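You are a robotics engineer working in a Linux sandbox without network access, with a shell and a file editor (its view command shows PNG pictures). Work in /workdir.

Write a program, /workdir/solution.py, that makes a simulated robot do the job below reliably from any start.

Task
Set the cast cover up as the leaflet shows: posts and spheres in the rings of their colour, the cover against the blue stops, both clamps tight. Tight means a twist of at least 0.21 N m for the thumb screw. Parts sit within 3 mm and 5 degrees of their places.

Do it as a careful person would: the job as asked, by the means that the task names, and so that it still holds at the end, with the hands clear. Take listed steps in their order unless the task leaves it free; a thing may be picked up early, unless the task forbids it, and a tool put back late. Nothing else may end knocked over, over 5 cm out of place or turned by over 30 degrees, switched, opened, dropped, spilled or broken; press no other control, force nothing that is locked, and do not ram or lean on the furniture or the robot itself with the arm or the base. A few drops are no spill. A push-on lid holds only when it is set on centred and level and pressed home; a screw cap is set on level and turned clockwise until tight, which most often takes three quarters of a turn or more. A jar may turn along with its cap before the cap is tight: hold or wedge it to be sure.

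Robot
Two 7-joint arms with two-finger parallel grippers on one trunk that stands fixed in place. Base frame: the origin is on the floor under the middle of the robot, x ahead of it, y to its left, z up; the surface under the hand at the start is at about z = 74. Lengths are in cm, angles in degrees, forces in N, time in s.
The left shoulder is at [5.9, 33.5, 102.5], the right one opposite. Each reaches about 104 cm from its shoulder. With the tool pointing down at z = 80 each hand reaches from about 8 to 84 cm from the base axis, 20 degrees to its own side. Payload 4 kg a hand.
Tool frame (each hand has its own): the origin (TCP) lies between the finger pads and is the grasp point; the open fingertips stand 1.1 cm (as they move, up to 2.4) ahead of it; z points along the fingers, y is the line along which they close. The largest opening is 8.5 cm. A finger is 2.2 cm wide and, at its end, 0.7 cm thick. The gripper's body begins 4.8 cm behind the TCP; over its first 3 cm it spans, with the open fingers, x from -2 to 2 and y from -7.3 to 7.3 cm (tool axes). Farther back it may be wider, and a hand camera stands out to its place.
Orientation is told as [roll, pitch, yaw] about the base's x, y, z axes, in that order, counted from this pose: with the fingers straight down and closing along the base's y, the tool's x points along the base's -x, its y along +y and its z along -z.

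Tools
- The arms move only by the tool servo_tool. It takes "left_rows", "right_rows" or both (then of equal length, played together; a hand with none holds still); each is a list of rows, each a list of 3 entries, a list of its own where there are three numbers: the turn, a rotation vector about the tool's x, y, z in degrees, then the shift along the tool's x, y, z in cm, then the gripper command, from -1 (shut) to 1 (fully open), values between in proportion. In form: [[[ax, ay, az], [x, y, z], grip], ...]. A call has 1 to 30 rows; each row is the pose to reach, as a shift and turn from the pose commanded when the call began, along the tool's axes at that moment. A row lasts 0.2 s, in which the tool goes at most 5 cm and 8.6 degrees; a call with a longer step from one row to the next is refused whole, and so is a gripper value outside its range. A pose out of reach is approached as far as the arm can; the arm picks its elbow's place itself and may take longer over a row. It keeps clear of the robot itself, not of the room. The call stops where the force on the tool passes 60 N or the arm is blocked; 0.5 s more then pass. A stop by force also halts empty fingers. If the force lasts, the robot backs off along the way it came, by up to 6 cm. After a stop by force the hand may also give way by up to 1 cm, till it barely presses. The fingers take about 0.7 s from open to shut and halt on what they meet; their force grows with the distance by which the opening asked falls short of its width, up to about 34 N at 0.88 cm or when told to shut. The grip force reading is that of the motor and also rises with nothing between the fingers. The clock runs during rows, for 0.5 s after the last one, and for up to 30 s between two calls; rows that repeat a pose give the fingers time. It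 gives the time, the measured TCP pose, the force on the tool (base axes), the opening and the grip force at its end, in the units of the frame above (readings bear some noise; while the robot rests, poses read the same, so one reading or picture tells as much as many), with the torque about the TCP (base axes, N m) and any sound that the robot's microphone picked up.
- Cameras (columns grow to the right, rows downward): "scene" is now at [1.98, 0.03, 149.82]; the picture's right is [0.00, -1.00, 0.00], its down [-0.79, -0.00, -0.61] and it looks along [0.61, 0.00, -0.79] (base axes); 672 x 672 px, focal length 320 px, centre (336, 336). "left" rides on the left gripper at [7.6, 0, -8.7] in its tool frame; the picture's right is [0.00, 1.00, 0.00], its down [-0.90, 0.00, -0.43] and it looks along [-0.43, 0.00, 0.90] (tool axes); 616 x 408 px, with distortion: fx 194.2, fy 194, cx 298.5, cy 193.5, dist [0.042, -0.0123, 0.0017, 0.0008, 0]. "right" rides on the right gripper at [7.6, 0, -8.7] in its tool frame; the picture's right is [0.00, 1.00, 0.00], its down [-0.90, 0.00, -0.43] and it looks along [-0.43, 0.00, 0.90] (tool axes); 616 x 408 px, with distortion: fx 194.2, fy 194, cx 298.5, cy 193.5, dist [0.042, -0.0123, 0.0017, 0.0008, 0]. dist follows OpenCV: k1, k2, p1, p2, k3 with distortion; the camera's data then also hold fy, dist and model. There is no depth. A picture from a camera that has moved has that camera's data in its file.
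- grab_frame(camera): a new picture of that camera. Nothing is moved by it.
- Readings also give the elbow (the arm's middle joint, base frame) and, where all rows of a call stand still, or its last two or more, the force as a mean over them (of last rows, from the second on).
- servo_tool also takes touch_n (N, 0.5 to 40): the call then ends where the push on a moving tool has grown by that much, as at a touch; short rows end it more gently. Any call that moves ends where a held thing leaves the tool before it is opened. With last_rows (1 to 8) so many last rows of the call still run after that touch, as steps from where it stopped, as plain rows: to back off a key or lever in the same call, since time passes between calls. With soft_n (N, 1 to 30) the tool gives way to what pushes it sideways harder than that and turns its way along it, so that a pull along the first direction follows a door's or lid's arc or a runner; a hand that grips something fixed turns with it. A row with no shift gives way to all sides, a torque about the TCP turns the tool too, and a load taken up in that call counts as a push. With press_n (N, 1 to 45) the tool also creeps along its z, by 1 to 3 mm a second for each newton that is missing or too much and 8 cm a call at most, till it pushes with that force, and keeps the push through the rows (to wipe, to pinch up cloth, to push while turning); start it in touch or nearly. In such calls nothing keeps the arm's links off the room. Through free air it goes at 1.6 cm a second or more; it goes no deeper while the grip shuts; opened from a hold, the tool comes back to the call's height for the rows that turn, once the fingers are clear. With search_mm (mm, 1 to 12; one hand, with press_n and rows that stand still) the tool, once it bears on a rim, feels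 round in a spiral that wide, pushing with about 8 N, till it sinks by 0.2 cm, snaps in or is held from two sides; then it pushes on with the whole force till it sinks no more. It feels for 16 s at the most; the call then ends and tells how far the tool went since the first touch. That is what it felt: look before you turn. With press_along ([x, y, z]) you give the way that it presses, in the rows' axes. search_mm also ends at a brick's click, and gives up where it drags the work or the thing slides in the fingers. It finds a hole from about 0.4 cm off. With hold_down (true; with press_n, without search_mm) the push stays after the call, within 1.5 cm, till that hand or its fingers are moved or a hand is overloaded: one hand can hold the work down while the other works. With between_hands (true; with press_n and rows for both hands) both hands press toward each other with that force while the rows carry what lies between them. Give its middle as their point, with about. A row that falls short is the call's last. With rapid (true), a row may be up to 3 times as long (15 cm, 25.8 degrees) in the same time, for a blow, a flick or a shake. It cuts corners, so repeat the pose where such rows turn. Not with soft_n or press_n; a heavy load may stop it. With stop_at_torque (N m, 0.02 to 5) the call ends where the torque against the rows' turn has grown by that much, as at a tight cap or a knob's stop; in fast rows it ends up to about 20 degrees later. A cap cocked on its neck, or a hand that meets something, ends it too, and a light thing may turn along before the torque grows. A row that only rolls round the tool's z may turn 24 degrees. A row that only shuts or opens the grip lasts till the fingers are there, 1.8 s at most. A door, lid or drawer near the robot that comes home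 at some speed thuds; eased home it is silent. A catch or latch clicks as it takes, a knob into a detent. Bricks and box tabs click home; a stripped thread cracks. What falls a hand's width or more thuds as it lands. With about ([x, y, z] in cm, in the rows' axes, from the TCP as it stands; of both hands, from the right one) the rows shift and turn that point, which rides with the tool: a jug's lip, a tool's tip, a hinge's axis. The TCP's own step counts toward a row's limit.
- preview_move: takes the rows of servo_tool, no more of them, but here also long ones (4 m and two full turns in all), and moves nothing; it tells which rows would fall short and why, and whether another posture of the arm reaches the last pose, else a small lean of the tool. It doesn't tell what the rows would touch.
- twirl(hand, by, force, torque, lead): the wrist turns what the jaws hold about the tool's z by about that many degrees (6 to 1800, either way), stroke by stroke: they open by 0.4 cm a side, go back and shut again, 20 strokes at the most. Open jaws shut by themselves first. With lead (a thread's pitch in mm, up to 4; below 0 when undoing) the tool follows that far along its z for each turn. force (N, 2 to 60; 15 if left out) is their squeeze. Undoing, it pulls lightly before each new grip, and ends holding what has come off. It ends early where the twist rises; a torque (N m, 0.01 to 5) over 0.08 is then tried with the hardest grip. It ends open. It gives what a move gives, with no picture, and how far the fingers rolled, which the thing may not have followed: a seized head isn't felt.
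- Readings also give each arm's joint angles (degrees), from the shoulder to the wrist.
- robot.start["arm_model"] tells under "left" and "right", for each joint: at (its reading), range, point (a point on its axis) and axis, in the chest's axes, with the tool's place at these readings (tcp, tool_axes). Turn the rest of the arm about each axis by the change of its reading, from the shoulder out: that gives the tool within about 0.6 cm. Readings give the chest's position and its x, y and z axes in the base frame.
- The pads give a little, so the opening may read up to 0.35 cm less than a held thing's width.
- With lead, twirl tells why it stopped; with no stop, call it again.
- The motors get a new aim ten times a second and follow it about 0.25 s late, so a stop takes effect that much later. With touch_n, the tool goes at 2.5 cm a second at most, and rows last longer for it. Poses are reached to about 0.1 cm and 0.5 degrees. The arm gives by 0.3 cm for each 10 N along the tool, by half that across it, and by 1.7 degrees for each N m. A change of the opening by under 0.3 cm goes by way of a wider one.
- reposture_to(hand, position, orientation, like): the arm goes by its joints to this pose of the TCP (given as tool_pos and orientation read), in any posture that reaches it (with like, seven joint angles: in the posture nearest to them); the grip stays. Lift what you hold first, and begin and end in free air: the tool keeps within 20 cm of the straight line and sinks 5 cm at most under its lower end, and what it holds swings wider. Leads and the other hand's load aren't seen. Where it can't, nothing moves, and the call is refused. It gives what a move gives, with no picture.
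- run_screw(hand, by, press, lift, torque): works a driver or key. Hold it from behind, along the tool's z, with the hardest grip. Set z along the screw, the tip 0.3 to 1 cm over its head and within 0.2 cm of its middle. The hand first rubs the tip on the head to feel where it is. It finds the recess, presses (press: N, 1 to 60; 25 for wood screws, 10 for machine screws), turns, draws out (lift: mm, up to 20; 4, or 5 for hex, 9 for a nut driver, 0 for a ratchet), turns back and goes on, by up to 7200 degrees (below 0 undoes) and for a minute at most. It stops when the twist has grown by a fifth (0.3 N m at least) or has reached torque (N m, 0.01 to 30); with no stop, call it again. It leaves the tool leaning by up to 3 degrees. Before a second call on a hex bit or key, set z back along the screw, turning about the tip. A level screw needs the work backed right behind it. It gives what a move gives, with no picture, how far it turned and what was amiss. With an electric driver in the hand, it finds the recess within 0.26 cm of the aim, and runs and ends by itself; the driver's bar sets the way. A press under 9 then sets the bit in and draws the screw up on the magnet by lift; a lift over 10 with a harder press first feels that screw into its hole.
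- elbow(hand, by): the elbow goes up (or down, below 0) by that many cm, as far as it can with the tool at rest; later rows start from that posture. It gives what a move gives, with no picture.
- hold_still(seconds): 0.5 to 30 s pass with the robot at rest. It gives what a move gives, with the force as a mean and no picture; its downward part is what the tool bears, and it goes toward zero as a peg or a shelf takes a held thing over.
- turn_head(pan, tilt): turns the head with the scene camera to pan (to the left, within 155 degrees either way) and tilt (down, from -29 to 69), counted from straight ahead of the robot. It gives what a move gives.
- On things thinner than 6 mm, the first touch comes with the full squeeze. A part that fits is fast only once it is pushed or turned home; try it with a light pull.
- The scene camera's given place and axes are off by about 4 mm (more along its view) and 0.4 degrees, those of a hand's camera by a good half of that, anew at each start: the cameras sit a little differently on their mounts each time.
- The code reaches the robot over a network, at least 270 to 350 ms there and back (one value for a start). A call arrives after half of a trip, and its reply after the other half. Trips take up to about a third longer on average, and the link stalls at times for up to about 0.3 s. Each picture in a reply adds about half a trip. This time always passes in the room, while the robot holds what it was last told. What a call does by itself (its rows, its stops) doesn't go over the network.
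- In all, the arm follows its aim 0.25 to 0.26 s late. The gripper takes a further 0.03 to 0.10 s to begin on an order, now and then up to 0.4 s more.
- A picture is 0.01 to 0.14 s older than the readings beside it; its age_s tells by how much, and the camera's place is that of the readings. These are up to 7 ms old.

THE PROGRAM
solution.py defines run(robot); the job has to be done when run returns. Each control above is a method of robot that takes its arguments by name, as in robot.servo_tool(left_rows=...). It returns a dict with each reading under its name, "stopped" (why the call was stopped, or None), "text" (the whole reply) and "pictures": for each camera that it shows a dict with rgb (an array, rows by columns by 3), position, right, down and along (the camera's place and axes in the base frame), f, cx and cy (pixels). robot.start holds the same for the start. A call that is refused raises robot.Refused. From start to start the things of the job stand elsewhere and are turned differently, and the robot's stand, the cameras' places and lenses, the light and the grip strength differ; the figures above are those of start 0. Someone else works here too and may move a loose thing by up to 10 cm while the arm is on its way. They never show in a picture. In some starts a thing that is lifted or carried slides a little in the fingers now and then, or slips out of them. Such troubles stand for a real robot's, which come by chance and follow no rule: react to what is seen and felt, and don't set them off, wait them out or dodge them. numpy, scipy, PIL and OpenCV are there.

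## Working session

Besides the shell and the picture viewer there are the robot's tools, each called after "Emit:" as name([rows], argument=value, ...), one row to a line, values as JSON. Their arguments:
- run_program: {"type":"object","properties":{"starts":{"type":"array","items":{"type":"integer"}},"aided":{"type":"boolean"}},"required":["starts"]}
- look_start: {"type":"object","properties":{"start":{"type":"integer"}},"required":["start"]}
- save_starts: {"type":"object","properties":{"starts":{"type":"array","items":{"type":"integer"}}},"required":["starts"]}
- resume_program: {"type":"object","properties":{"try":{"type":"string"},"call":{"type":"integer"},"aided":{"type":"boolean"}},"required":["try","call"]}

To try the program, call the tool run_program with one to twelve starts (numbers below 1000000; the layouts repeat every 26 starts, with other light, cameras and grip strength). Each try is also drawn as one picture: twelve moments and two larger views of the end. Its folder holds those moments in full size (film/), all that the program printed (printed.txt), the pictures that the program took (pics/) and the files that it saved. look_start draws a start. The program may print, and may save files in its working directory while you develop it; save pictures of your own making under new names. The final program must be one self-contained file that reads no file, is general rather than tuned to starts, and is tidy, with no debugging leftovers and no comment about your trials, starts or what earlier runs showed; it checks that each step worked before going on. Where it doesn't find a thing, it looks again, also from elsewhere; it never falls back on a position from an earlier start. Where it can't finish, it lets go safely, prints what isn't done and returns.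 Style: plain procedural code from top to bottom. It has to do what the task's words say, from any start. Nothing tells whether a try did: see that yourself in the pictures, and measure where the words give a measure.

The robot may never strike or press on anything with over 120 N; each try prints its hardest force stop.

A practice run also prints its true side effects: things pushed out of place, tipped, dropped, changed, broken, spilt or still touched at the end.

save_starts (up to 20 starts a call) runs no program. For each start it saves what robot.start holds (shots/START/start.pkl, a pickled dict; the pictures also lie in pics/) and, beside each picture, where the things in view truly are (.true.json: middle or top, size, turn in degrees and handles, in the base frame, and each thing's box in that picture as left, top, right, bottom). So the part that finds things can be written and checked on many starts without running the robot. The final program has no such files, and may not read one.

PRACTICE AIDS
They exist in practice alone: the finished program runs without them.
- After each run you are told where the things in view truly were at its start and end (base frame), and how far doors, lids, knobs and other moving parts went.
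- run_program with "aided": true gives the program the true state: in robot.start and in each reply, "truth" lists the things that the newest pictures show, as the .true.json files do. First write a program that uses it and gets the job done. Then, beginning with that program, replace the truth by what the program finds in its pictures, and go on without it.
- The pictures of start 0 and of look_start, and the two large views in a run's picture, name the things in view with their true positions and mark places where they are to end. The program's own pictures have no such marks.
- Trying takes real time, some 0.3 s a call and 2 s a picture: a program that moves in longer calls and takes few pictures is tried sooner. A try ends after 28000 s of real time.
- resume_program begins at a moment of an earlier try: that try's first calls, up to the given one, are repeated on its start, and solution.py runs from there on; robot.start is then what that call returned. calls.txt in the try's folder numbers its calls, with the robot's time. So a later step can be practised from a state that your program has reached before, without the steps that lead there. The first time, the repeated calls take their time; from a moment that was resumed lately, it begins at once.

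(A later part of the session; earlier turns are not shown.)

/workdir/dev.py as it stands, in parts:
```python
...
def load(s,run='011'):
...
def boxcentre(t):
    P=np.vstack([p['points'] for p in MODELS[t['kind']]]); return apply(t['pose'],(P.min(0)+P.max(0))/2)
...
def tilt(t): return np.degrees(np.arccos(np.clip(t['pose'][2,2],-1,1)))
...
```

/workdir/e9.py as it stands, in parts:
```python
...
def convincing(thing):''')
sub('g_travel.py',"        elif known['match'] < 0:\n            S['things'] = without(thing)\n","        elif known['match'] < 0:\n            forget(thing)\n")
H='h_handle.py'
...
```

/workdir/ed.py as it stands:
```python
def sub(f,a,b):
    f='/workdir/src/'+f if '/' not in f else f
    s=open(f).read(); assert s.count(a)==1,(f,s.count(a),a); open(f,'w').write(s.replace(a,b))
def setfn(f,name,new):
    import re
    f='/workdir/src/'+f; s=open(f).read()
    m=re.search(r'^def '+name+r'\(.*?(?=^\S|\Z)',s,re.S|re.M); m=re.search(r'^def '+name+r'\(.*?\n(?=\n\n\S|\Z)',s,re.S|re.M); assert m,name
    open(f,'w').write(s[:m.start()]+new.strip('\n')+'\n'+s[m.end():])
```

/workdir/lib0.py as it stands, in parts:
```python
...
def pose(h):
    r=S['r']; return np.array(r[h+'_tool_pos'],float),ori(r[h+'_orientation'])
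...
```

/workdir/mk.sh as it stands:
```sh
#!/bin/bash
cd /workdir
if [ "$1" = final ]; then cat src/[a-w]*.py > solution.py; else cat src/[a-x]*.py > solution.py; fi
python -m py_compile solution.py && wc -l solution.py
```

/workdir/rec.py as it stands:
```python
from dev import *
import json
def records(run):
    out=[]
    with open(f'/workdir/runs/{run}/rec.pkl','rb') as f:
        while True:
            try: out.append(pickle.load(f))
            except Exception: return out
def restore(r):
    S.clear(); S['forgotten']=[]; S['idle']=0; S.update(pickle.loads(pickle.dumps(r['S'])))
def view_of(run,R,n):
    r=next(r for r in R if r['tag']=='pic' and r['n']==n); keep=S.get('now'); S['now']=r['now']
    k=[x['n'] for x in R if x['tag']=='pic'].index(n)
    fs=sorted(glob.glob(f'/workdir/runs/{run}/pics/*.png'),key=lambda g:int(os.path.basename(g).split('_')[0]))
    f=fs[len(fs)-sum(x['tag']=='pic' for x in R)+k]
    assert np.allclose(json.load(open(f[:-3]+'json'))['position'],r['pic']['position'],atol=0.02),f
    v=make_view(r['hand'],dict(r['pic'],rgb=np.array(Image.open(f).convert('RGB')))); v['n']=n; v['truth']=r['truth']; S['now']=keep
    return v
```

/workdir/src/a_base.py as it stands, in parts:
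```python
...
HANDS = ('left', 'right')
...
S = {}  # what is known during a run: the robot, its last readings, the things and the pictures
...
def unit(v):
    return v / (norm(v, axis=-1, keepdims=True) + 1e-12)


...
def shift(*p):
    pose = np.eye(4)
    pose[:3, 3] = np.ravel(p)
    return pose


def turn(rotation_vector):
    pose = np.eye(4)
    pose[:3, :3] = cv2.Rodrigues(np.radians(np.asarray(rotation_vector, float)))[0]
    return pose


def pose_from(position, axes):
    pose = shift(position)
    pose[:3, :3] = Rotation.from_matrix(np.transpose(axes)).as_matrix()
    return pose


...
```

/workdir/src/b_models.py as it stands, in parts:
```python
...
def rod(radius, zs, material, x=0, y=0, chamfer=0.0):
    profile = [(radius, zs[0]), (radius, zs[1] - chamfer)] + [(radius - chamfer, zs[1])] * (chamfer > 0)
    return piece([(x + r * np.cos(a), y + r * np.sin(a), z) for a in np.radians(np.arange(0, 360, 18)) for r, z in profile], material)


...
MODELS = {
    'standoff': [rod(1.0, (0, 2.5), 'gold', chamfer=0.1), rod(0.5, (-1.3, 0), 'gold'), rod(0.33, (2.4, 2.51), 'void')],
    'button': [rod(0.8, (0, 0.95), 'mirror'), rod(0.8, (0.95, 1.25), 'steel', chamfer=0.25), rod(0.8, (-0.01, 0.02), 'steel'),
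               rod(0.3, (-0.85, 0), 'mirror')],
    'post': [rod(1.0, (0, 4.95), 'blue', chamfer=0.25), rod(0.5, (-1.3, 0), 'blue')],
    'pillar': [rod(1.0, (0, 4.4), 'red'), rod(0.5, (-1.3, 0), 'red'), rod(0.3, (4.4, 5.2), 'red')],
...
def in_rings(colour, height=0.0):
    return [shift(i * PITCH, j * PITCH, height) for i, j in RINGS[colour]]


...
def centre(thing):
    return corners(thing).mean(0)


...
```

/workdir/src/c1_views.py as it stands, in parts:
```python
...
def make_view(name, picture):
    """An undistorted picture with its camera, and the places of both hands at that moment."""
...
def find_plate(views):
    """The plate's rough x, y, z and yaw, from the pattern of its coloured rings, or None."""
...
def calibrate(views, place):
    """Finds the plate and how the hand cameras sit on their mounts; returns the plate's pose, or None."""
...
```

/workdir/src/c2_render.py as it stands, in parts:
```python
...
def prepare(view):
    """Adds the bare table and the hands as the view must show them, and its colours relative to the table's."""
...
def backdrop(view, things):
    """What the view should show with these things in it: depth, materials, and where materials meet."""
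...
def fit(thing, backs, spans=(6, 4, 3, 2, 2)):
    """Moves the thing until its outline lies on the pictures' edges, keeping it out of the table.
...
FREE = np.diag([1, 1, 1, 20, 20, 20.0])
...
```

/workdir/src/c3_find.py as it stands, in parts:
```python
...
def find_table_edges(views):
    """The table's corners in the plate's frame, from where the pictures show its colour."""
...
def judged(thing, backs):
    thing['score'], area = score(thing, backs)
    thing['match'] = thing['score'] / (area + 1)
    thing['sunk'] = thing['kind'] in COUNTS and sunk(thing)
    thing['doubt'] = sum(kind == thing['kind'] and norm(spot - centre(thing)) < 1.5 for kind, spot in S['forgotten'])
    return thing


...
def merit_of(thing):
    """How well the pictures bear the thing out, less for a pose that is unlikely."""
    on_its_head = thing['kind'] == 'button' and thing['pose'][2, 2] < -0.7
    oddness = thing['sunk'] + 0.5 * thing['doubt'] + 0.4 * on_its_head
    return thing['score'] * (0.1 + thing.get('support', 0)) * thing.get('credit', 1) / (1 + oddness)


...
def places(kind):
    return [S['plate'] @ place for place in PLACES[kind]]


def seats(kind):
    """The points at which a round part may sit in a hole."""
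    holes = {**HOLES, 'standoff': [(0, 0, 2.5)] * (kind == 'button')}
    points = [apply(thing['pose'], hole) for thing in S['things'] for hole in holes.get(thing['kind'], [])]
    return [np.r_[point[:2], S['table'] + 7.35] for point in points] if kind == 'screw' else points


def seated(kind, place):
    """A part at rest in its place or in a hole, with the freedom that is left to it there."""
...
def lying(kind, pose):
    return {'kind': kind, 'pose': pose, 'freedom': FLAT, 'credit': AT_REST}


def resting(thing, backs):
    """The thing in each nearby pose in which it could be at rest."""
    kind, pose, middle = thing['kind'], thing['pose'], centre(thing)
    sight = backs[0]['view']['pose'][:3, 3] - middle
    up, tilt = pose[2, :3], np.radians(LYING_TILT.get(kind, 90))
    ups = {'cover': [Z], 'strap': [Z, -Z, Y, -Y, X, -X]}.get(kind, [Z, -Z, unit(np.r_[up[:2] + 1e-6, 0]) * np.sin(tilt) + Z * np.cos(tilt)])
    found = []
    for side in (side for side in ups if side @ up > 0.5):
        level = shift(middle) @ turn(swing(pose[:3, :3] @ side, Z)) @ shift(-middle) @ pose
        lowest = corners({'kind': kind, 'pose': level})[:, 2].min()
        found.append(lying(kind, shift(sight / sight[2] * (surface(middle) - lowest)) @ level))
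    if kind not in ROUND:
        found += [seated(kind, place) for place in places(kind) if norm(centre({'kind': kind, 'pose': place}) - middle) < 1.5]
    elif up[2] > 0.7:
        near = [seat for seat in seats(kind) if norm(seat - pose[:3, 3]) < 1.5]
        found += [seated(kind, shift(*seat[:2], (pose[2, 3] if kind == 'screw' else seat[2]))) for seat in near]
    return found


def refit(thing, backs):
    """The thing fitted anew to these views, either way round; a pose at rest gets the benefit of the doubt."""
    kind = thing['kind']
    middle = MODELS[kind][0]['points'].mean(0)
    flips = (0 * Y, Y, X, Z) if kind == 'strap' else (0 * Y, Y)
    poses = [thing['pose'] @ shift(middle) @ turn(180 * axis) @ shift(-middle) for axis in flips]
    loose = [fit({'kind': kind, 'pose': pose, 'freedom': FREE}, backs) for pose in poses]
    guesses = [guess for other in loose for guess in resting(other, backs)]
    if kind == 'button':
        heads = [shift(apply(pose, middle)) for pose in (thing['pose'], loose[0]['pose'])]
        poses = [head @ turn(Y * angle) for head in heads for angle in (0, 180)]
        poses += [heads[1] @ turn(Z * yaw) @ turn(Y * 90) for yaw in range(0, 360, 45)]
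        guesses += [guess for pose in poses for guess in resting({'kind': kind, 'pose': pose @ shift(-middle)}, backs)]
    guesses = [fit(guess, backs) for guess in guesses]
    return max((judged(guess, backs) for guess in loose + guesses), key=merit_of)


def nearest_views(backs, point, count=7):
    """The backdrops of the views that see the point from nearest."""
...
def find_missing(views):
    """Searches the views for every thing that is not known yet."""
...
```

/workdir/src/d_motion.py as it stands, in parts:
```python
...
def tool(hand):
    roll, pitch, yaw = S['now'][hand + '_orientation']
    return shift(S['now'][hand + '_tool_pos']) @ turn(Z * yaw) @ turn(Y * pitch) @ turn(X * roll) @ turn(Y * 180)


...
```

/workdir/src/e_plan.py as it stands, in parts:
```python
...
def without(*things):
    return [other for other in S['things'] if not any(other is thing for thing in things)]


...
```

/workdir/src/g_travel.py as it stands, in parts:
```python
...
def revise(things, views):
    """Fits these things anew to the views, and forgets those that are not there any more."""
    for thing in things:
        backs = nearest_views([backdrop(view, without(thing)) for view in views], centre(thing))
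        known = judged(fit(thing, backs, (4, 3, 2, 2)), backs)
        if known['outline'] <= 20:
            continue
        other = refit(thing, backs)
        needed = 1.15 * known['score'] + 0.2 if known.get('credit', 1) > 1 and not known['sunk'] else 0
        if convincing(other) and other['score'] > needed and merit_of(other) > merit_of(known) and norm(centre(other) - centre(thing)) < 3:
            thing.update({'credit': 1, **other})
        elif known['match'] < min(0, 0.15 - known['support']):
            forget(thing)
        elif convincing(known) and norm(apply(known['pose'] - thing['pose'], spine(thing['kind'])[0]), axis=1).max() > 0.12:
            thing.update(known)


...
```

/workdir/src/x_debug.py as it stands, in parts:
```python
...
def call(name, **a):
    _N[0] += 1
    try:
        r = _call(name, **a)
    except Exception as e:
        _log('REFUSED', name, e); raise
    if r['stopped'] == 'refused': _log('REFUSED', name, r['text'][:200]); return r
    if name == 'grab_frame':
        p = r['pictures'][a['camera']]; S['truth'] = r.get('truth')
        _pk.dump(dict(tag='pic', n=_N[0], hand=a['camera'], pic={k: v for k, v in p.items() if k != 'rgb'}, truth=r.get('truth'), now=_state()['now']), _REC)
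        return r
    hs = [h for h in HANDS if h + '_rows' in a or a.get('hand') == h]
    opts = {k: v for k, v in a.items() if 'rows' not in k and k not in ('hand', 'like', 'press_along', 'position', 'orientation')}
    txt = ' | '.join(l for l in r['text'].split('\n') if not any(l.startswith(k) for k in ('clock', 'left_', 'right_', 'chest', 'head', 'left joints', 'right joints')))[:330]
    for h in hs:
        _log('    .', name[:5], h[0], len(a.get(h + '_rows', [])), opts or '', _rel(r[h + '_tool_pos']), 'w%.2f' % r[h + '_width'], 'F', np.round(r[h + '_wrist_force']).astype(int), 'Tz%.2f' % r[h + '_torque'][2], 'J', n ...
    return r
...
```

View /tmp/a.png

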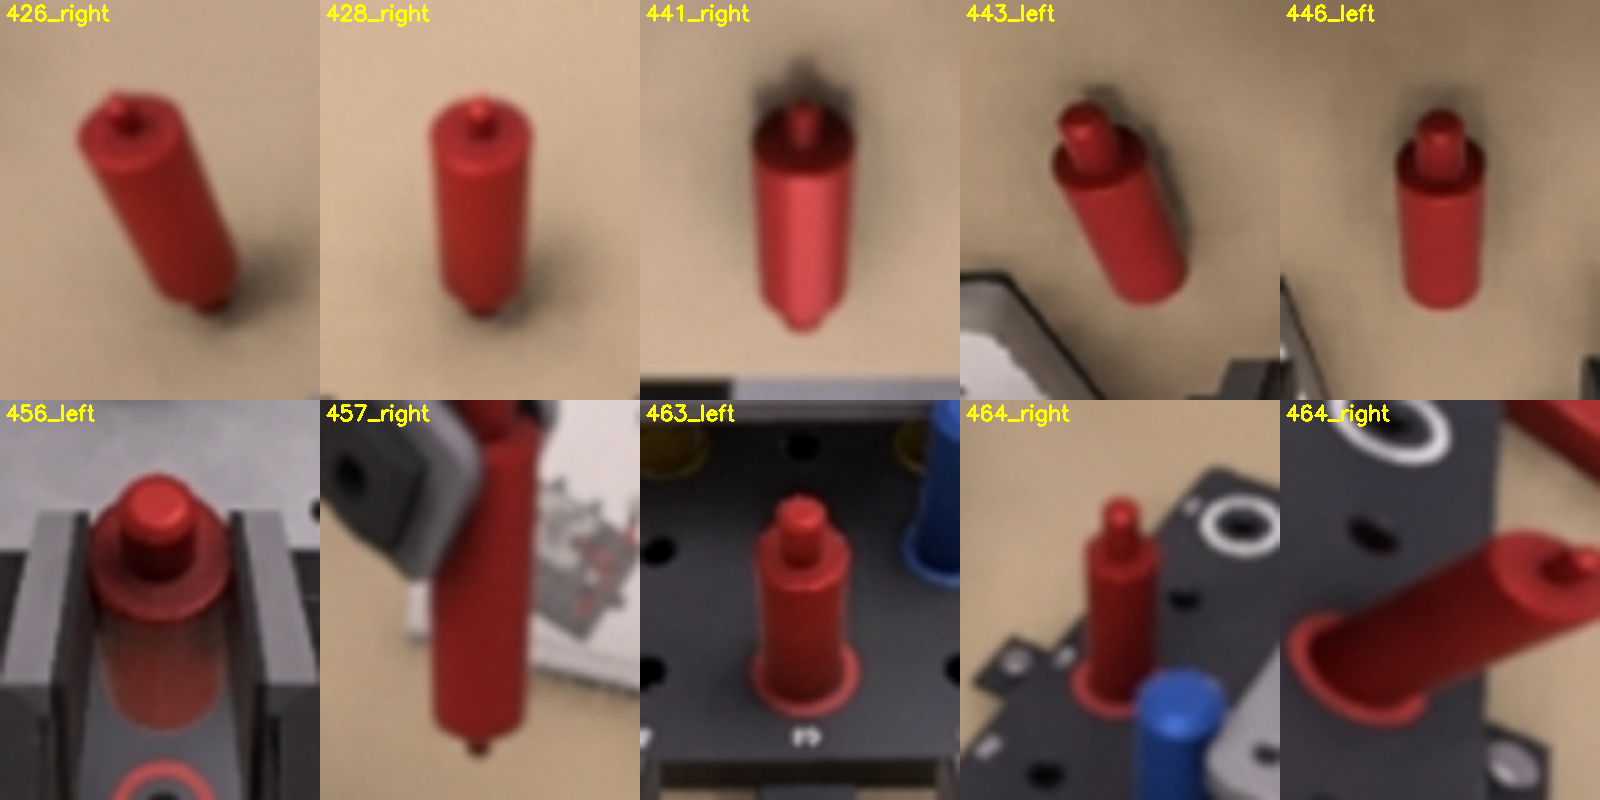

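```bash
cd /workdir; sed -n 1,37p src/c1_views.py; sed -n 44,98p src/c2_render.py; grep -n "AT_REST =" src/*.py
```

```text
# ---------------------------------------------------------------- pictures and calibration

def make_view(name, picture):
    """An undistorted picture with its camera, and the places of both hands at that moment."""
    lens = np.array([[picture['f'], 0, picture['cx']], [0, picture.get('fy', picture['f']), picture['cy']], [0, 0, 1.0]])
    rgb = np.asarray(picture['rgb'], np.float32)
    maps = cv2.initUndistortRectifyMap(lens, np.array(picture.get('dist', [0] * 5), float), None, lens, rgb.shape[1::-1], cv2.CV_32F)
    given = pose_from(picture['position'], [picture['right'], picture['down'], picture['along']])
    rgb = cv2.remap(rgb, *maps, cv2.INTER_CUBIC, borderMode=cv2.BORDER_REPLICATE).clip(0, 255)
    return {'name': name, 'lens': lens, 'given': given, 'pose': given @ S['mounts'][name], 'rgb': rgb,
            'blind': cv2.remap(np.zeros(rgb.shape[:2], np.uint8), *maps, cv2.INTER_NEAREST, borderValue=1) > 0,
            'hands': [(tool(hand), S['now'][hand + '_width']) for hand in HANDS]}


def project(view, points):
    local = (points - view['pose'][:3, 3]) @ view['pose'][:3, :3]
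    return local[..., :2] / np.maximum(local[..., 2:], 0.5) * np.diag(view['lens'])[:2] + view['lens'][:2, 2]


def sample(image, pixels, outside=0.0):
    """The image's values at these pixels, given as rows by columns by 2."""
    return cv2.remap(image, pixels.astype(np.float32), None, cv2.INTER_LINEAR, borderValue=(outside,) * 4)


def level_grid(xs, ys, z):
    return np.stack(np.meshgrid(xs, ys, [z], indexing='ij'), -1)[:, :, 0]


def ring_contrasts(image):
    red, green, blue = image.transpose(2, 0, 1)
    return {'white': image.min(2), 'blue': blue - red, 'gold': green - blue, 'red': red - green}


def ring_template(half, cell, width):
    return np.exp(-((np.hypot(*np.mgrid[-half:half + 1, -half:half + 1]) * cell - 1.18) / width) ** 2).astype(np.float32)
def prepare(view):
    """Adds the bare table and the hands as the view must show them, and its colours relative to the table's."""
    rays = window_rays(view, tuple(slice(0, n) for n in view['rgb'].shape[:2]))
    depth = ((S['table'] - view['pose'][2, 3]) / np.minimum(rays[..., 2], -1e-3)).astype(np.float32)
    ground = apply(inv(S['plate']), view['pose'][:3, 3] + rays * depth[..., None])[..., :2]
    on_table = ((ground > S['edges'][0]) & (ground < S['edges'][1])).all(-1)
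    materials = np.where(on_table, MATERIAL['table'], MATERIAL['room']).astype(np.uint8)
    for hand, (pose, opening) in zip(HANDS, view['hands']):
        paint(depth, materials, draw(view, hand_pieces(opening)[:-3 if hand == view['name'] else None], pose))
    depth[view['blind']], materials[view['blind']] = 0, MATERIAL['robot']
    hands = cv2.dilate((materials == MATERIAL['robot']).astype(np.uint8), np.ones((5, 5))) > 0
    depth[hands] = cv2.erode(depth, np.ones((5, 5)))[hands]
    materials[hands] = MATERIAL['robot']
    red, green, blue = view['rgb'].transpose(2, 0, 1)
    tan = (materials == MATERIAL['table']) & (green > 80) & (red > 1.17 * blue) & (red < 2.2 * blue)
    if tan.sum() > 2000:
        S['tan'][view['name']] = np.median(view['rgb'][tan], axis=0)
    view['gain'] = TABLE_TINT / S['tan'][view['name']]
    red, green, blue = cv2.GaussianBlur(view['rgb'] * view['gain'], None, 0.6).transpose(2, 0, 1) + np.float32(0.05)
    view['colour'] = np.dstack([np.log((red + green + blue) / 3.09), (red - blue) / (red + blue),
                                (red + blue - 2 * green) / (red + blue + 2 * green)])
    view['other'] = np.max([likelihood(view['colour'], MATERIAL[name]) - 5 for name in ('print', 'gold', 'red')], axis=0)
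    view['bare'], view['layers'], view['slope'] = (depth, materials), {}, np.float16(rays[..., 2])
    return view


def likelihood(colours, material):
    """The log likelihood of the colours under the material; the table may lie in shadow."""
    light, warmth, tint = ((colours[..., i] - COLOUR_MEANS[:, i][material]) / COLOUR_SPREADS[:, i][material] for i in range(3))
    light = np.where((material == MATERIAL['table']) & (light < 0), 0.35 * light, light)
    return COLOUR_PEAKS[material] - 4 * np.log1p((light * light + warmth * warmth + tint * tint) / 5)


def likeness(colours, material):
    """As likelihood, but steel that mirrors the ground may look like the table or the plate."""
    plain, mirror = likelihood(colours, material), material == MATERIAL['mirror']
    if not np.any(mirror):
        return plain
    mirrored = np.max([likelihood(colours, MATERIAL[name]) - malus for name, malus in (('mirrored table', 0), ('black', 1), ('plate', 0.7))], axis=0)
    return np.where(mirror, np.maximum(plain, mirrored), plain)


def backdrop(view, things):
    """What the view should show with these things in it: depth, materials, and where materials meet."""
    depth, materials = (image.copy() for image in view['bare'])
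    for thing in things:
        key = thing['kind'], thing['pose'].tobytes()
        if key not in view['layers']:
            view['layers'][key] = draw(view, MODELS[thing['kind']], thing['pose'])
        paint(depth, materials, view['layers'][key])
    kernel = np.ones((3, 3))
    return {'view': view, 'depth': depth, 'materials': materials,
            'range': (cv2.erode(materials, kernel), cv2.dilate(materials, kernel))}


src/c3_find.py:5:AT_REST = 1.2  # how much a pose in which a thing can rest is preferred to one that fits as well
```

```bash
cd /workdir; cat > fin.py <<'E'
# views of a run of the final build, from its pictures alone
from dev import *
import json
def tool_of(j):
    p,a,d,r=(np.array(j[k],float) for k in ('position','along','down','right'))
    z=unit(0.9*a-0.43*d); x=unit(-0.43*a-0.9*d); return pose_from(p-7.6*x+8.7*z,[x,r,z])
def files(run): return sorted(glob.glob(f'/workdir/runs/{run}/pics/*.json'),key=lambda g:int(os.path.basename(g).split('_')[0]))
def fview(run,name,width=8.5,other=None):
    f=f'/workdir/runs/{run}/pics/{name}.json'; j=json.load(open(f)); hand=name.split('_')[1]
    S['now']={h+k:v for h in HANDS for k,v in (('_orientation',[0,0,0]),('_tool_pos',[0,0,300]),('_width',8.5))}
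    v=make_view(hand,dict(j,rgb=np.array(Image.open(f[:-4]+'png').convert('RGB'))))
    if hand in HANDS:
        v['hands'][HANDS.index(hand)]=(tool_of(j),width)
        if other: v['hands'][1-HANDS.index(hand)]=(tool_of(json.load(open(f'/workdir/runs/{run}/pics/{other[0]}.json'))),other[1])
    v['n']=name
    return v
def fstart(run):
    S.clear(); S.update(forgotten=[],tan={},mounts={k:np.eye(4) for k in ('left','right','scene')},things=[],load=None)
    N=[os.path.basename(f)[:-5] for f in files(run)]
    first=[fview(run,n) for n in N[:3]]; N=N[3:23]
    V=[fview(run,n,other=(N[i^1],8.5)) for i,n in enumerate(N)]
    cf=f'/workdir/v/fcal_{run}.pkl'
    if os.path.exists(cf): S['mounts'],S['plate']=pickle.load(open(cf,'rb'))
    else:
        S['plate']=calibrate(V+[v for v in first if v['name']!='scene'],find_plate(first)); pickle.dump((S['mounts'],S['plate']),open(cf,'wb'))
    for v in V: v['pose']=v['given']@S['mounts'][v['name']]
    S['table'],S['things']=S['plate'][2,3]-1.6,[{'kind':'plate','pose':S['plate']}]
    S['edges']=np.array([[-19,-55],[40,55]]); S['edges']=find_table_edges([prepare(v) for v in V])
    return [prepare(v) for v in V]
def show(t): return '%-8s'%t['kind']+str(boxcentre(t))+' t%3.0f sc%.2f m%.2f s%.3f n%d cr%.1f merit%.2f'%(tilt(t),t['score'],t['match'],t['support'],t['outline'],t.get('credit',1),merit_of(t))
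E
cat > p1.py <<'E'
from fin import *
run='023_start372'; V=fstart(run); t0=time.time(); find_missing(V); print(time.time()-t0)
for t in S['things'][1:]: print(show(t))
pickle.dump(S['things'],open('/tmp/th372.pkl','wb'))
E
export OMP_NUM_THREADS=1; time python p1.py
```

```text
97.76391911506653
leaflet [94.9  13.58 88.03] t  0 sc1813.19 m0.84 s0.395 n131 cr1.0 merit898.25
post rack[56.09 34.43 75.04] t  0 sc1372.00 m0.90 s0.606 n2381 cr1.0 merit968.77
sphere rack[ 59.12 -25.1   75.04] t  0 sc1073.27 m0.95 s0.559 n2241 cr1.0 merit707.00
strap rest[ 73.03 -22.61  75.74] t  0 sc988.14 m0.96 s0.536 n2099 cr1.0 merit628.24
cover   [73.88 33.63 75.79] t  0 sc882.05 m0.94 s0.603 n1096 cr1.0 merit619.97
strap   [66.48 -5.3  76.24] t  0 sc119.04 m0.80 s0.573 n973 cr1.2 merit96.10
strap   [ 74.52 -10.07  74.64] t  0 sc110.00 m0.78 s0.492 n807 cr1.2 merit78.18
pillar  [ 74.02 -33.47  77.28] t  0 sc25.99 m0.76 s0.504 n228 cr1.2 merit18.83
pillar  [ 79.11 -41.47  77.28] t  3 sc24.53 m0.85 s0.556 n193 cr1.0 merit16.09
post    [48.8  17.07 77.16] t  0 sc49.26 m0.80 s0.505 n386 cr1.2 merit35.78
post    [61.28 34.42 77.86] t  0 sc25.65 m0.80 s0.562 n213 cr1.2 merit20.38
post    [68.57 47.96 77.16] t  0 sc26.07 m0.78 s0.551 n169 cr1.2 merit20.36
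standoff[78.31  0.79 75.03] t 90 sc57.43 m0.90 s0.503 n373 cr1.2 merit41.57
standoff[79.36 16.14 75.94] t  0 sc39.66 m0.87 s0.562 n342 cr1.2 merit31.50
standoff[50.74 48.75 75.94] t  0 sc28.08 m0.85 s0.570 n232 cr1.2 merit22.59
sphere  [ 49.38 -26.75  77.34] t  0 sc27.52 m0.74 s0.505 n277 cr1.2 merit19.98
sphere  [45.77 -1.34 77.34] t  0 sc28.81 m0.50 s0.472 n434 cr1.2 merit19.77
sphere  [ 62.07 -30.13  78.04] t  0 sc18.51 m0.63 s0.473 n279 cr1.2 merit12.72
sphere  [ 61.72 -24.93  78.04] t  0 sc3.72 m0.31 s0.299 n284 cr1.2 merit1.78
screw   [ 86.16 -14.33  75.08] t 82 sc52.37 m0.67 s0.353 n686 cr1.2 merit28.44
screw   [61.83 -2.05 78.38] t  4 sc16.67 m0.29 s0.216 n925 cr1.2 merit6.33
button  [49.69 25.1  75.08] t  0 sc14.42 m0.67 s0.322 n365 cr1.2 merit7.29
button  [77.77 42.78 75.08] t  0 sc10.46 m0.79 s0.451 n230 cr1.2 merit6.91
button  [45.47 36.34 75.08] t180 sc8.03 m0.59 s0.436 n227 cr1.2 merit3.69
real	1m43.125s
user	1m41.544s
sys	0m1.503s
```

```bash
cd /workdir; cat > p2.py <<'E'
from fin import *
run='023_start372'; V=fstart(run); S['things']=pickle.load(open('/tmp/th372.pkl','rb'))
def flipped(t):
    m=MODELS[t['kind']][0]['points'].mean(0); return t['pose']@shift(m)@turn(180*Y)@shift(-m)
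def both(t,names,w=5,others={}):
    views=[prepare(fview(run,n,w if n not in others else others[n])) for n in names]
    backs=nearest_views([backdrop(v,without(t)) for v in views],centre(t))
    print(names,'known',show(judged(fit(t,backs,(4,3,2,2)),backs)))
    for tag,p in ('same',t['pose']),('flip',flipped(t)):
        l=judged(fit({'kind':'pillar','pose':p,'freedom':FREE},backs),backs); print('   ',tag,show(l))
        for g in resting(l,backs): print('       rest',show(judged(fit(g,backs),backs)))
    return views
P=[t for t in S['things'] if t['kind']=='pillar']; t=P[1]
for names in ['398_right','400_right'],['421_right','423_right'],['426_right','428_right']:
    views=both(t,names); revise([t],views); print('  ->',show(t))
S['things']=without(*P)
for names in ['441_right'],['443_left','446_left']:
    views=[prepare(fview(run,n,5)) for n in names]
    if len(names)==1: t=lying('pillar',shift(46.6,-13.4,75)@turn(Y*90)); S['things'].append(t)
    both(t,names)
t.update(seated('pillar',places('pillar')[0])); both(t,['463_left','464_right'])
E
export OMP_NUM_THREADS=1; time python p2.py
```

```text
['398_right', '400_right'] known pillar  [ 79.09 -41.48  77.15] t  2 sc9.77 m0.82 s0.606 n102 cr1.0 merit6.90
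    same pillar  [ 79.06 -41.47  77.28] t  1 sc9.74 m0.82 s0.656 n101 cr1.0 merit7.37
       rest pillar  [ 79.02 -41.45  77.28] t  0 sc9.69 m0.79 s0.496 n104 cr1.2 merit6.93
    flip pillar  [ 79.09 -41.49  77.63] t179 sc9.56 m0.81 s0.662 n110 cr1.0 merit7.28
       rest pillar  [ 79.15 -41.54  77.28] t180 sc9.52 m0.80 s0.500 n111 cr1.2 merit6.86
  -> pillar  [ 79.06 -41.47  77.28] t  1 sc9.74 m0.82 s0.656 n101 cr1.0 merit7.37
['421_right', '423_right'] known pillar  [ 79.09 -41.47  77.28] t  1 sc8.64 m0.81 s0.641 n83 cr1.0 merit6.40
    same pillar  [ 79.1  -41.52  77.08] t  2 sc8.67 m0.81 s0.574 n86 cr1.0 merit5.84
       rest pillar  [ 79.06 -41.44  77.28] t  0 sc8.55 m0.78 s0.498 n88 cr1.2 merit6.14
    flip pillar  [ 79.1  -41.55  77.49] t178 sc8.44 m0.81 s0.650 n86 cr1.0 merit6.33
       rest pillar  [ 79.12 -41.55  77.28] t180 sc8.56 m0.79 s0.549 n87 cr1.2 merit6.67
  -> pillar  [ 79.12 -41.55  77.28] t180 sc8.56 m0.79 s0.549 n87 cr1.2 merit6.67
['426_right', '428_right'] known pillar  [ 79.26 -41.29  77.28] t180 sc13.02 m0.73 s0.388 n131 cr1.2 merit7.62
    same pillar  [ 79.2  -41.4   77.26] t173 sc12.90 m0.81 s0.406 n113 cr1.0 merit6.53
       rest pillar  [ 79.3  -41.23  77.28] t180 sc12.80 m0.72 s0.394 n131 cr1.2 merit7.59
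    flip pillar  [ 79.19 -41.41  77.21] t  5 sc13.55 m0.83 s0.573 n124 cr1.0 merit9.13
       rest pillar  [ 79.15 -41.47  77.28] t  0 sc13.97 m0.80 s0.346 n125 cr1.2 merit7.48
  -> pillar  [ 79.26 -41.29  77.28] t180 sc13.02 m0.73 s0.388 n131 cr1.2 merit7.62
['441_right'] known pillar  [ 49.24 -13.55  75.  ] t 90 sc6.41 m0.73 s0.448 n61 cr1.2 merit4.21
    same pillar  [ 49.34 -13.58  74.97] t 89 sc6.74 m0.77 s0.517 n62 cr1.0 merit4.16
       rest pillar  [ 49.3  -13.58  75.03] t 90 sc6.44 m0.73 s0.408 n63 cr1.2 merit3.92
    flip pillar  [ 49.33 -13.57  74.99] t 90 sc6.16 m0.69 s0.291 n61 cr1.0 merit2.41
       rest pillar  [ 49.73 -13.58  75.03] t 90 sc6.22 m0.70 s0.351 n65 cr1.2 merit3.37
['443_left', '446_left'] known pillar  [ 49.48 -13.57  75.  ] t 90 sc13.95 m0.83 s0.509 n111 cr1.2 merit10.20
    same pillar  [ 49.63 -13.61  74.93] t 93 sc13.96 m0.86 s0.530 n108 cr1.0 merit8.79
       rest pillar  [ 49.59 -13.6   75.03] t 90 sc14.05 m0.84 s0.499 n107 cr1.2 merit10.09
    flip pillar  [ 49.52 -13.58  75.01] t 90 sc13.15 m0.79 s0.444 n114 cr1.0 merit7.15
       rest pillar  [ 49.5  -13.59  75.03] t 90 sc13.12 m0.79 s0.438 n113 cr1.2 merit8.47
['463_left', '464_right'] known pillar  [62.08 17.95 77.58] t  0 sc10.86 m0.65 s0.390 n94 cr1.2 merit6.38
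    same pillar  [62.12 18.01 77.65] t  6 sc11.55 m0.67 s0.398 n94 cr1.0 merit5.76
       rest pillar  [62.13 18.66 78.88] t  0 sc5.60 m0.31 s0.197 n114 cr1.2 merit2.00
       rest pillar  [62.08 17.95 77.58] t  0 sc10.86 m0.65 s0.391 n94 cr1.2 merit6.39
    flip pillar  [62.06 18.04 77.93] t175 sc11.98 m0.67 s0.475 n105 cr1.0 merit6.88
       rest pillar  [62.14 18.58 78.88] t180 sc6.55 m0.36 s0.257 n114 cr1.2 merit2.81
real	0m5.134s
user	0m4.856s
sys	0m0.462s
```

```bash
cd /workdir; python - <<'E'
from ed import *
sub('c3_find.py',"""    ups = {'cover': [Z], 'strap': [Z, -Z, Y, -Y, X, -X]}.get(kind, [Z, -Z, unit(np.r_[up[:2] + 1e-6, 0]) * np.sin(tilt) + Z * np.cos(tilt)])
""","""    flank = unit(np.r_[up[:2] + 1e-6, 0]) * np.sin(tilt) + Z * np.cos(tilt)
    ups = {'cover': [Z], 'strap': [Z, -Z, Y, -Y, X, -X], 'pillar': [Z, flank]}.get(kind, [Z, -Z, flank])
""")
sub('c3_find.py',"""        found += [seated(kind, shift(*seat[:2], (pose[2, 3] if kind == 'screw' else seat[2]))) for seat in near]
""","""        found += [seated(kind, shift(*seat[:2], (pose[2, 3] if kind == 'screw' else seat[2]))) for seat in near]
    elif kind == 'pillar' and up[2] < -0.7:
        pin_down = [shift(seat + PILLAR_HEIGHT * Z) @ turn(180 * Y) for seat in seats(kind)]
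        found += [seated(kind, place) for place in pin_down if norm((place - pose)[:3, 3]) < 1.5]
""")
sub('c3_find.py','''def refit(thing, backs):
    """The thing fitted anew to these views, either way round; a pose at rest gets the benefit of the doubt."""
''','''def reversed_from(thing, other):
    return thing['pose'][:3, 2] @ other['pose'][:3, 2] < 0


def refit(thing, backs, margin=1):
    """The thing fitted anew to these views; it is taken to be the other way round if that fits better by this factor."""
''')
sub('c3_find.py',"""    return max((judged(guess, backs) for guess in loose + guesses), key=merit_of)
""","""    return max((judged(guess, backs) for guess in loose + guesses), key=lambda guess: merit_of(guess) / margin ** reversed_from(guess, thing))
""")
sub('g_travel.py',"""        other = refit(thing, backs)
        needed = 1.15 * known['score'] + 0.2 if known.get('credit', 1) > 1 and not known['sunk'] else 0
""","""        # A pillar's ends differ in their outline but hardly in their area, and not at all when seen along its axis.
        pillar = thing['kind'] == 'pillar'
        other = refit(thing, backs, margin=1.1 if pillar else 1)
        settled = known.get('credit', 1) > 1 and not known['sunk'] and not (pillar and reversed_from(other, thing))
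        needed = 1.15 * known['score'] + 0.2 if settled else 0
""")
E
grep -n "4\.4\|SCREW_LENGTH =\|SCREW_LENGTH," src/*.py | cut -c1-200
```

```text
src/b_models.py:73:SCREW_LENGTH = 6.55
src/b_models.py:81:    'pillar': [rod(1.0, (0, 4.4), 'red'), rod(0.5, (-1.3, 0), 'red'), rod(0.3, (4.4, 5.2), 'red')],
src/b_models.py:85:              rod(0.39, (-4.75, 0), 'mirror'), rod(0.3, (-SCREW_LENGTH, -4.75), 'mirror')],
src/b_models.py:101:    'plate': [box((-10.4, 10.4), (-14.4, 14.4), (-PLATE_THICKNESS, 0), 'plate'),
src/b_models.py:102:              *[box((-1.1, 1.1), (s * 14.4, s * 16.6), (-1.6, -1.2), 'plate') for s in (-1, 1)],
src/b_models.py:127:    'strap': [place @ turn(Z * yaw) for place, yaw in zip(in_rings('red', 4.4), (-90, 90))],
src/e_plan.py:25:    'pillar': [(np.eye(4), 2.0, 0, 4.4)],
src/e_plan.py:43:         'strap': (0.8, 0.2), 'screw': (SCREW_LENGTH, 0.0), 'cover': (1.2, 0.0)}
```

```bash
cd /workdir; python - <<'E'
from ed import *
sub('b_models.py',"SCREW_LENGTH = 6.55","SCREW_LENGTH, PILLAR_HEIGHT = 6.55, 4.4")
sub('b_models.py',"[rod(1.0, (0, 4.4), 'red'), rod(0.5, (-1.3, 0), 'red'), rod(0.3, (4.4, 5.2), 'red')]","[rod(1.0, (0, PILLAR_HEIGHT), 'red'), rod(0.5, (-1.3, 0), 'red'), rod(0.3, (PILLAR_HEIGHT, 5.2), 'red')]")
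sub('b_models.py',"in_rings('red', 4.4)","in_rings('red', PILLAR_HEIGHT)")
sub('e_plan.py',"(np.eye(4), 2.0, 0, 4.4)","(np.eye(4), 2.0, 0, PILLAR_HEIGHT)")
E
cat >> p2.py <<'E'
views=[prepare(fview(run,n,5)) for n in ['463_left','464_right']]; revise([t],views); print(' ->',show(t))
E
cat > p3.py <<'E'
# ratio of the reversed to the same way round, for pillars in debug runs: inspections, after setting, last survey
from rec import *
def flipped(t):
    m=MODELS[t['kind']][0]['points'].mean(0); return t['pose']@shift(m)@turn(180*Y)@shift(-m)
def ratio(t,views):
    backs=nearest_views([backdrop(v,without(t)) for v in views],centre(t)); out=[]
    if not backs: return None
    for p in t['pose'],flipped(t):
        l=judged(fit({'kind':'pillar','pose':p,'freedom':FREE},backs),backs)
        out.append(max([l]+[judged(fit(g,backs),backs) for g in resting(l,backs)],key=merit_of))
    return out
for run in sys.argv[1:]:
    R=records(run); plans=[r for r in R if r['tag']=='plan']; pics=[r for r in R if r['tag']=='pic']
    for a,b in zip(plans,plans[1:]+[None]):
        if b is None: break
        restore(a); before=[t for t in S['things'] if t['kind']=='pillar']
        restore(b); after=[t for t in S['things'] if t['kind']=='pillar']
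        moved=[t for t in after if all(norm(centre(t)-centre(u))>1 for u in before)]
        ns=[r['n'] for r in pics if a['n']<r['n']<=b['n']]
        if moved and len(ns)<12 and len(ns)>=3:
            t=moved[0]; V=[prepare(view_of(run,R,n)) for n in ns[-2:] if n>=ns[-1]-1]; o=ratio(t,V)
            if o: print(run,ns[-1],'set   t%3.0f ratio %.2f'%(tilt(t),merit_of(o[1])/merit_of(o[0])),flush=True)
            restore(a); before=[t for t in S['things'] if t['kind']=='pillar']; t=max(before,key=lambda t:min(norm(centre(t)-centre(u)) for u in after))
            V=[prepare(view_of(run,R,n)) for n in ns[:2]]; o=ratio(t,V)
            if o: print(run,ns[1],'insp  t%3.0f ratio %.2f'%(tilt(t),merit_of(o[1])/merit_of(o[0])),flush=True)
    restore(plans[-1]); V=[prepare(view_of(run,R,r['n'])) for r in pics[-20:]]
    for t in [t for t in S['things'] if t['kind']=='pillar']:
        o=ratio(t,V); print(run,'last survey ratio %.2f'%(merit_of(o[1])/merit_of(o[0])),flush=True)
E
export OMP_NUM_THREADS=1; python p2.py | tail -22; ls runs | grep 02[01]; (timeout 200 python p3.py 021_start83 021_start140 021_start223 > /tmp/p3a.txt 2>&1 & timeout 200 python p3.py 021_start97 021_start127 021_start155 > /tmp/p3b.txt 2>&1; wait); cat /tmp/p3a.txt /tmp/p3b.txt
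```

```text
['426_right', '428_right'] known pillar  [ 79.19 -41.38  77.19] t  5 sc13.60 m0.83 s0.562 n124 cr1.0 merit9.00
    same pillar  [ 79.16 -41.47  77.28] t  4 sc13.79 m0.83 s0.600 n125 cr1.0 merit9.65
       rest pillar  [ 79.18 -41.43  77.28] t  0 sc13.92 m0.79 s0.354 n125 cr1.2 merit7.58
    flip pillar  [ 79.26 -41.3   77.49] t178 sc12.69 m0.72 s0.422 n129 cr1.0 merit6.63
  -> pillar  [ 79.16 -41.47  77.28] t  4 sc13.79 m0.83 s0.600 n125 cr1.0 merit9.65
['441_right'] known pillar  [ 49.24 -13.55  75.  ] t 90 sc6.41 m0.73 s0.448 n61 cr1.2 merit4.21
    same pillar  [ 49.34 -13.58  74.97] t 89 sc6.74 m0.77 s0.517 n62 cr1.0 merit4.16
       rest pillar  [ 49.3  -13.58  75.03] t 90 sc6.44 m0.73 s0.408 n63 cr1.2 merit3.92
    flip pillar  [ 49.33 -13.57  74.99] t 90 sc6.16 m0.69 s0.291 n61 cr1.0 merit2.41
       rest pillar  [ 49.73 -13.58  75.03] t 90 sc6.22 m0.70 s0.351 n65 cr1.2 merit3.37
['443_left', '446_left'] known pillar  [ 49.48 -13.57  75.  ] t 90 sc13.95 m0.83 s0.509 n111 cr1.2 merit10.20
    same pillar  [ 49.63 -13.61  74.93] t 93 sc13.96 m0.86 s0.530 n108 cr1.0 merit8.79
       rest pillar  [ 49.59 -13.6   75.03] t 90 sc14.05 m0.84 s0.499 n107 cr1.2 merit10.09
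    flip pillar  [ 49.52 -13.58  75.01] t 90 sc13.15 m0.79 s0.444 n114 cr1.0 merit7.15
       rest pillar  [ 49.5  -13.59  75.03] t 90 sc13.12 m0.79 s0.438 n113 cr1.2 merit8.47
['463_left', '464_right'] known pillar  [62.08 17.95 77.58] t  0 sc10.86 m0.65 s0.390 n94 cr1.2 merit6.38
    same pillar  [62.12 18.01 77.65] t  6 sc11.55 m0.67 s0.398 n94 cr1.0 merit5.76
       rest pillar  [62.13 18.66 78.88] t  0 sc5.60 m0.31 s0.197 n114 cr1.2 merit2.00
       rest pillar  [62.08 17.95 77.58] t  0 sc10.86 m0.65 s0.391 n94 cr1.2 merit6.39
    flip pillar  [62.06 18.04 77.93] t175 sc11.98 m0.67 s0.475 n105 cr1.0 merit6.88
       rest pillar  [62.08 17.95 78.08] t180 sc11.61 m0.65 s0.462 n106 cr1.2 merit7.83
 -> pillar  [62.08 17.95 78.08] t180 sc11.61 m0.65 s0.462 n106 cr1.2 merit7.83
020_start127
020_start140
020_start155
020_start223
020_start42
020_start69
020_start83
020_start97
021_start127
021_start140
021_start155
021_start223
021_start83
021_start97
021_start83 359 set   t  0 ratio 0.87
021_start83 339 insp  t  0 ratio 0.78
021_start83 382 set   t  0 ratio 0.88
021_start83 364 insp  t  0 ratio 0.82
021_start83 last survey ratio 0.95
021_start83 last survey ratio 0.89
021_start140 473 set   t  0 ratio 0.88
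021_start140 457 insp  t  0 ratio 0.84
021_start140 497 set   t  0 ratio 0.96
021_start140 477 insp  t  0 ratio 0.77
021_start140 last survey ratio 0.91
021_start140 last survey ratio 0.90
021_start223 324 set   t  0 ratio 0.89
021_start223 304 insp  t  0 ratio 0.77
021_start223 348 set   t  0 ratio 0.94
021_start223 328 insp  t  0 ratio 0.84
021_start223 last survey ratio 0.94
021_start223 last survey ratio 0.87
021_start97 309 set   t  0 ratio 0.82
021_start97 290 insp  t  0 ratio 0.68
021_start97 333 set   t  0 ratio 0.88
021_start97 313 insp  t  1 ratio 0.87
021_start97 last survey ratio 0.91
021_start97 last survey ratio 0.89
021_start127 285 set   t  0 ratio 0.90
021_start127 268 insp  t  0 ratio 0.81
021_start127 307 set   t  0 ratio 0.89
021_start127 289 insp  t  0 ratio 0.71
021_start127 last survey ratio 0.91
021_start127 last survey ratio 0.91
021_start155 281 set   t  0 ratio 0.84
021_start155 262 insp  t  0 ratio 0.87
021_start155 306 set   t  0 ratio 0.90
021_start155 285 insp  t  1 ratio 0.87
021_start155 last survey ratio 0.87
021_start155 last survey ratio 0.87
```

```bash
cd /workdir; ./mk.sh final; cp solution.py old/final_024.py; rm -rf runs/020_*/pics; df -h /workdir | tail -1
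```

```text
1993 solution.py
/dev/vda        252G  5.2G   77G   7% /
```

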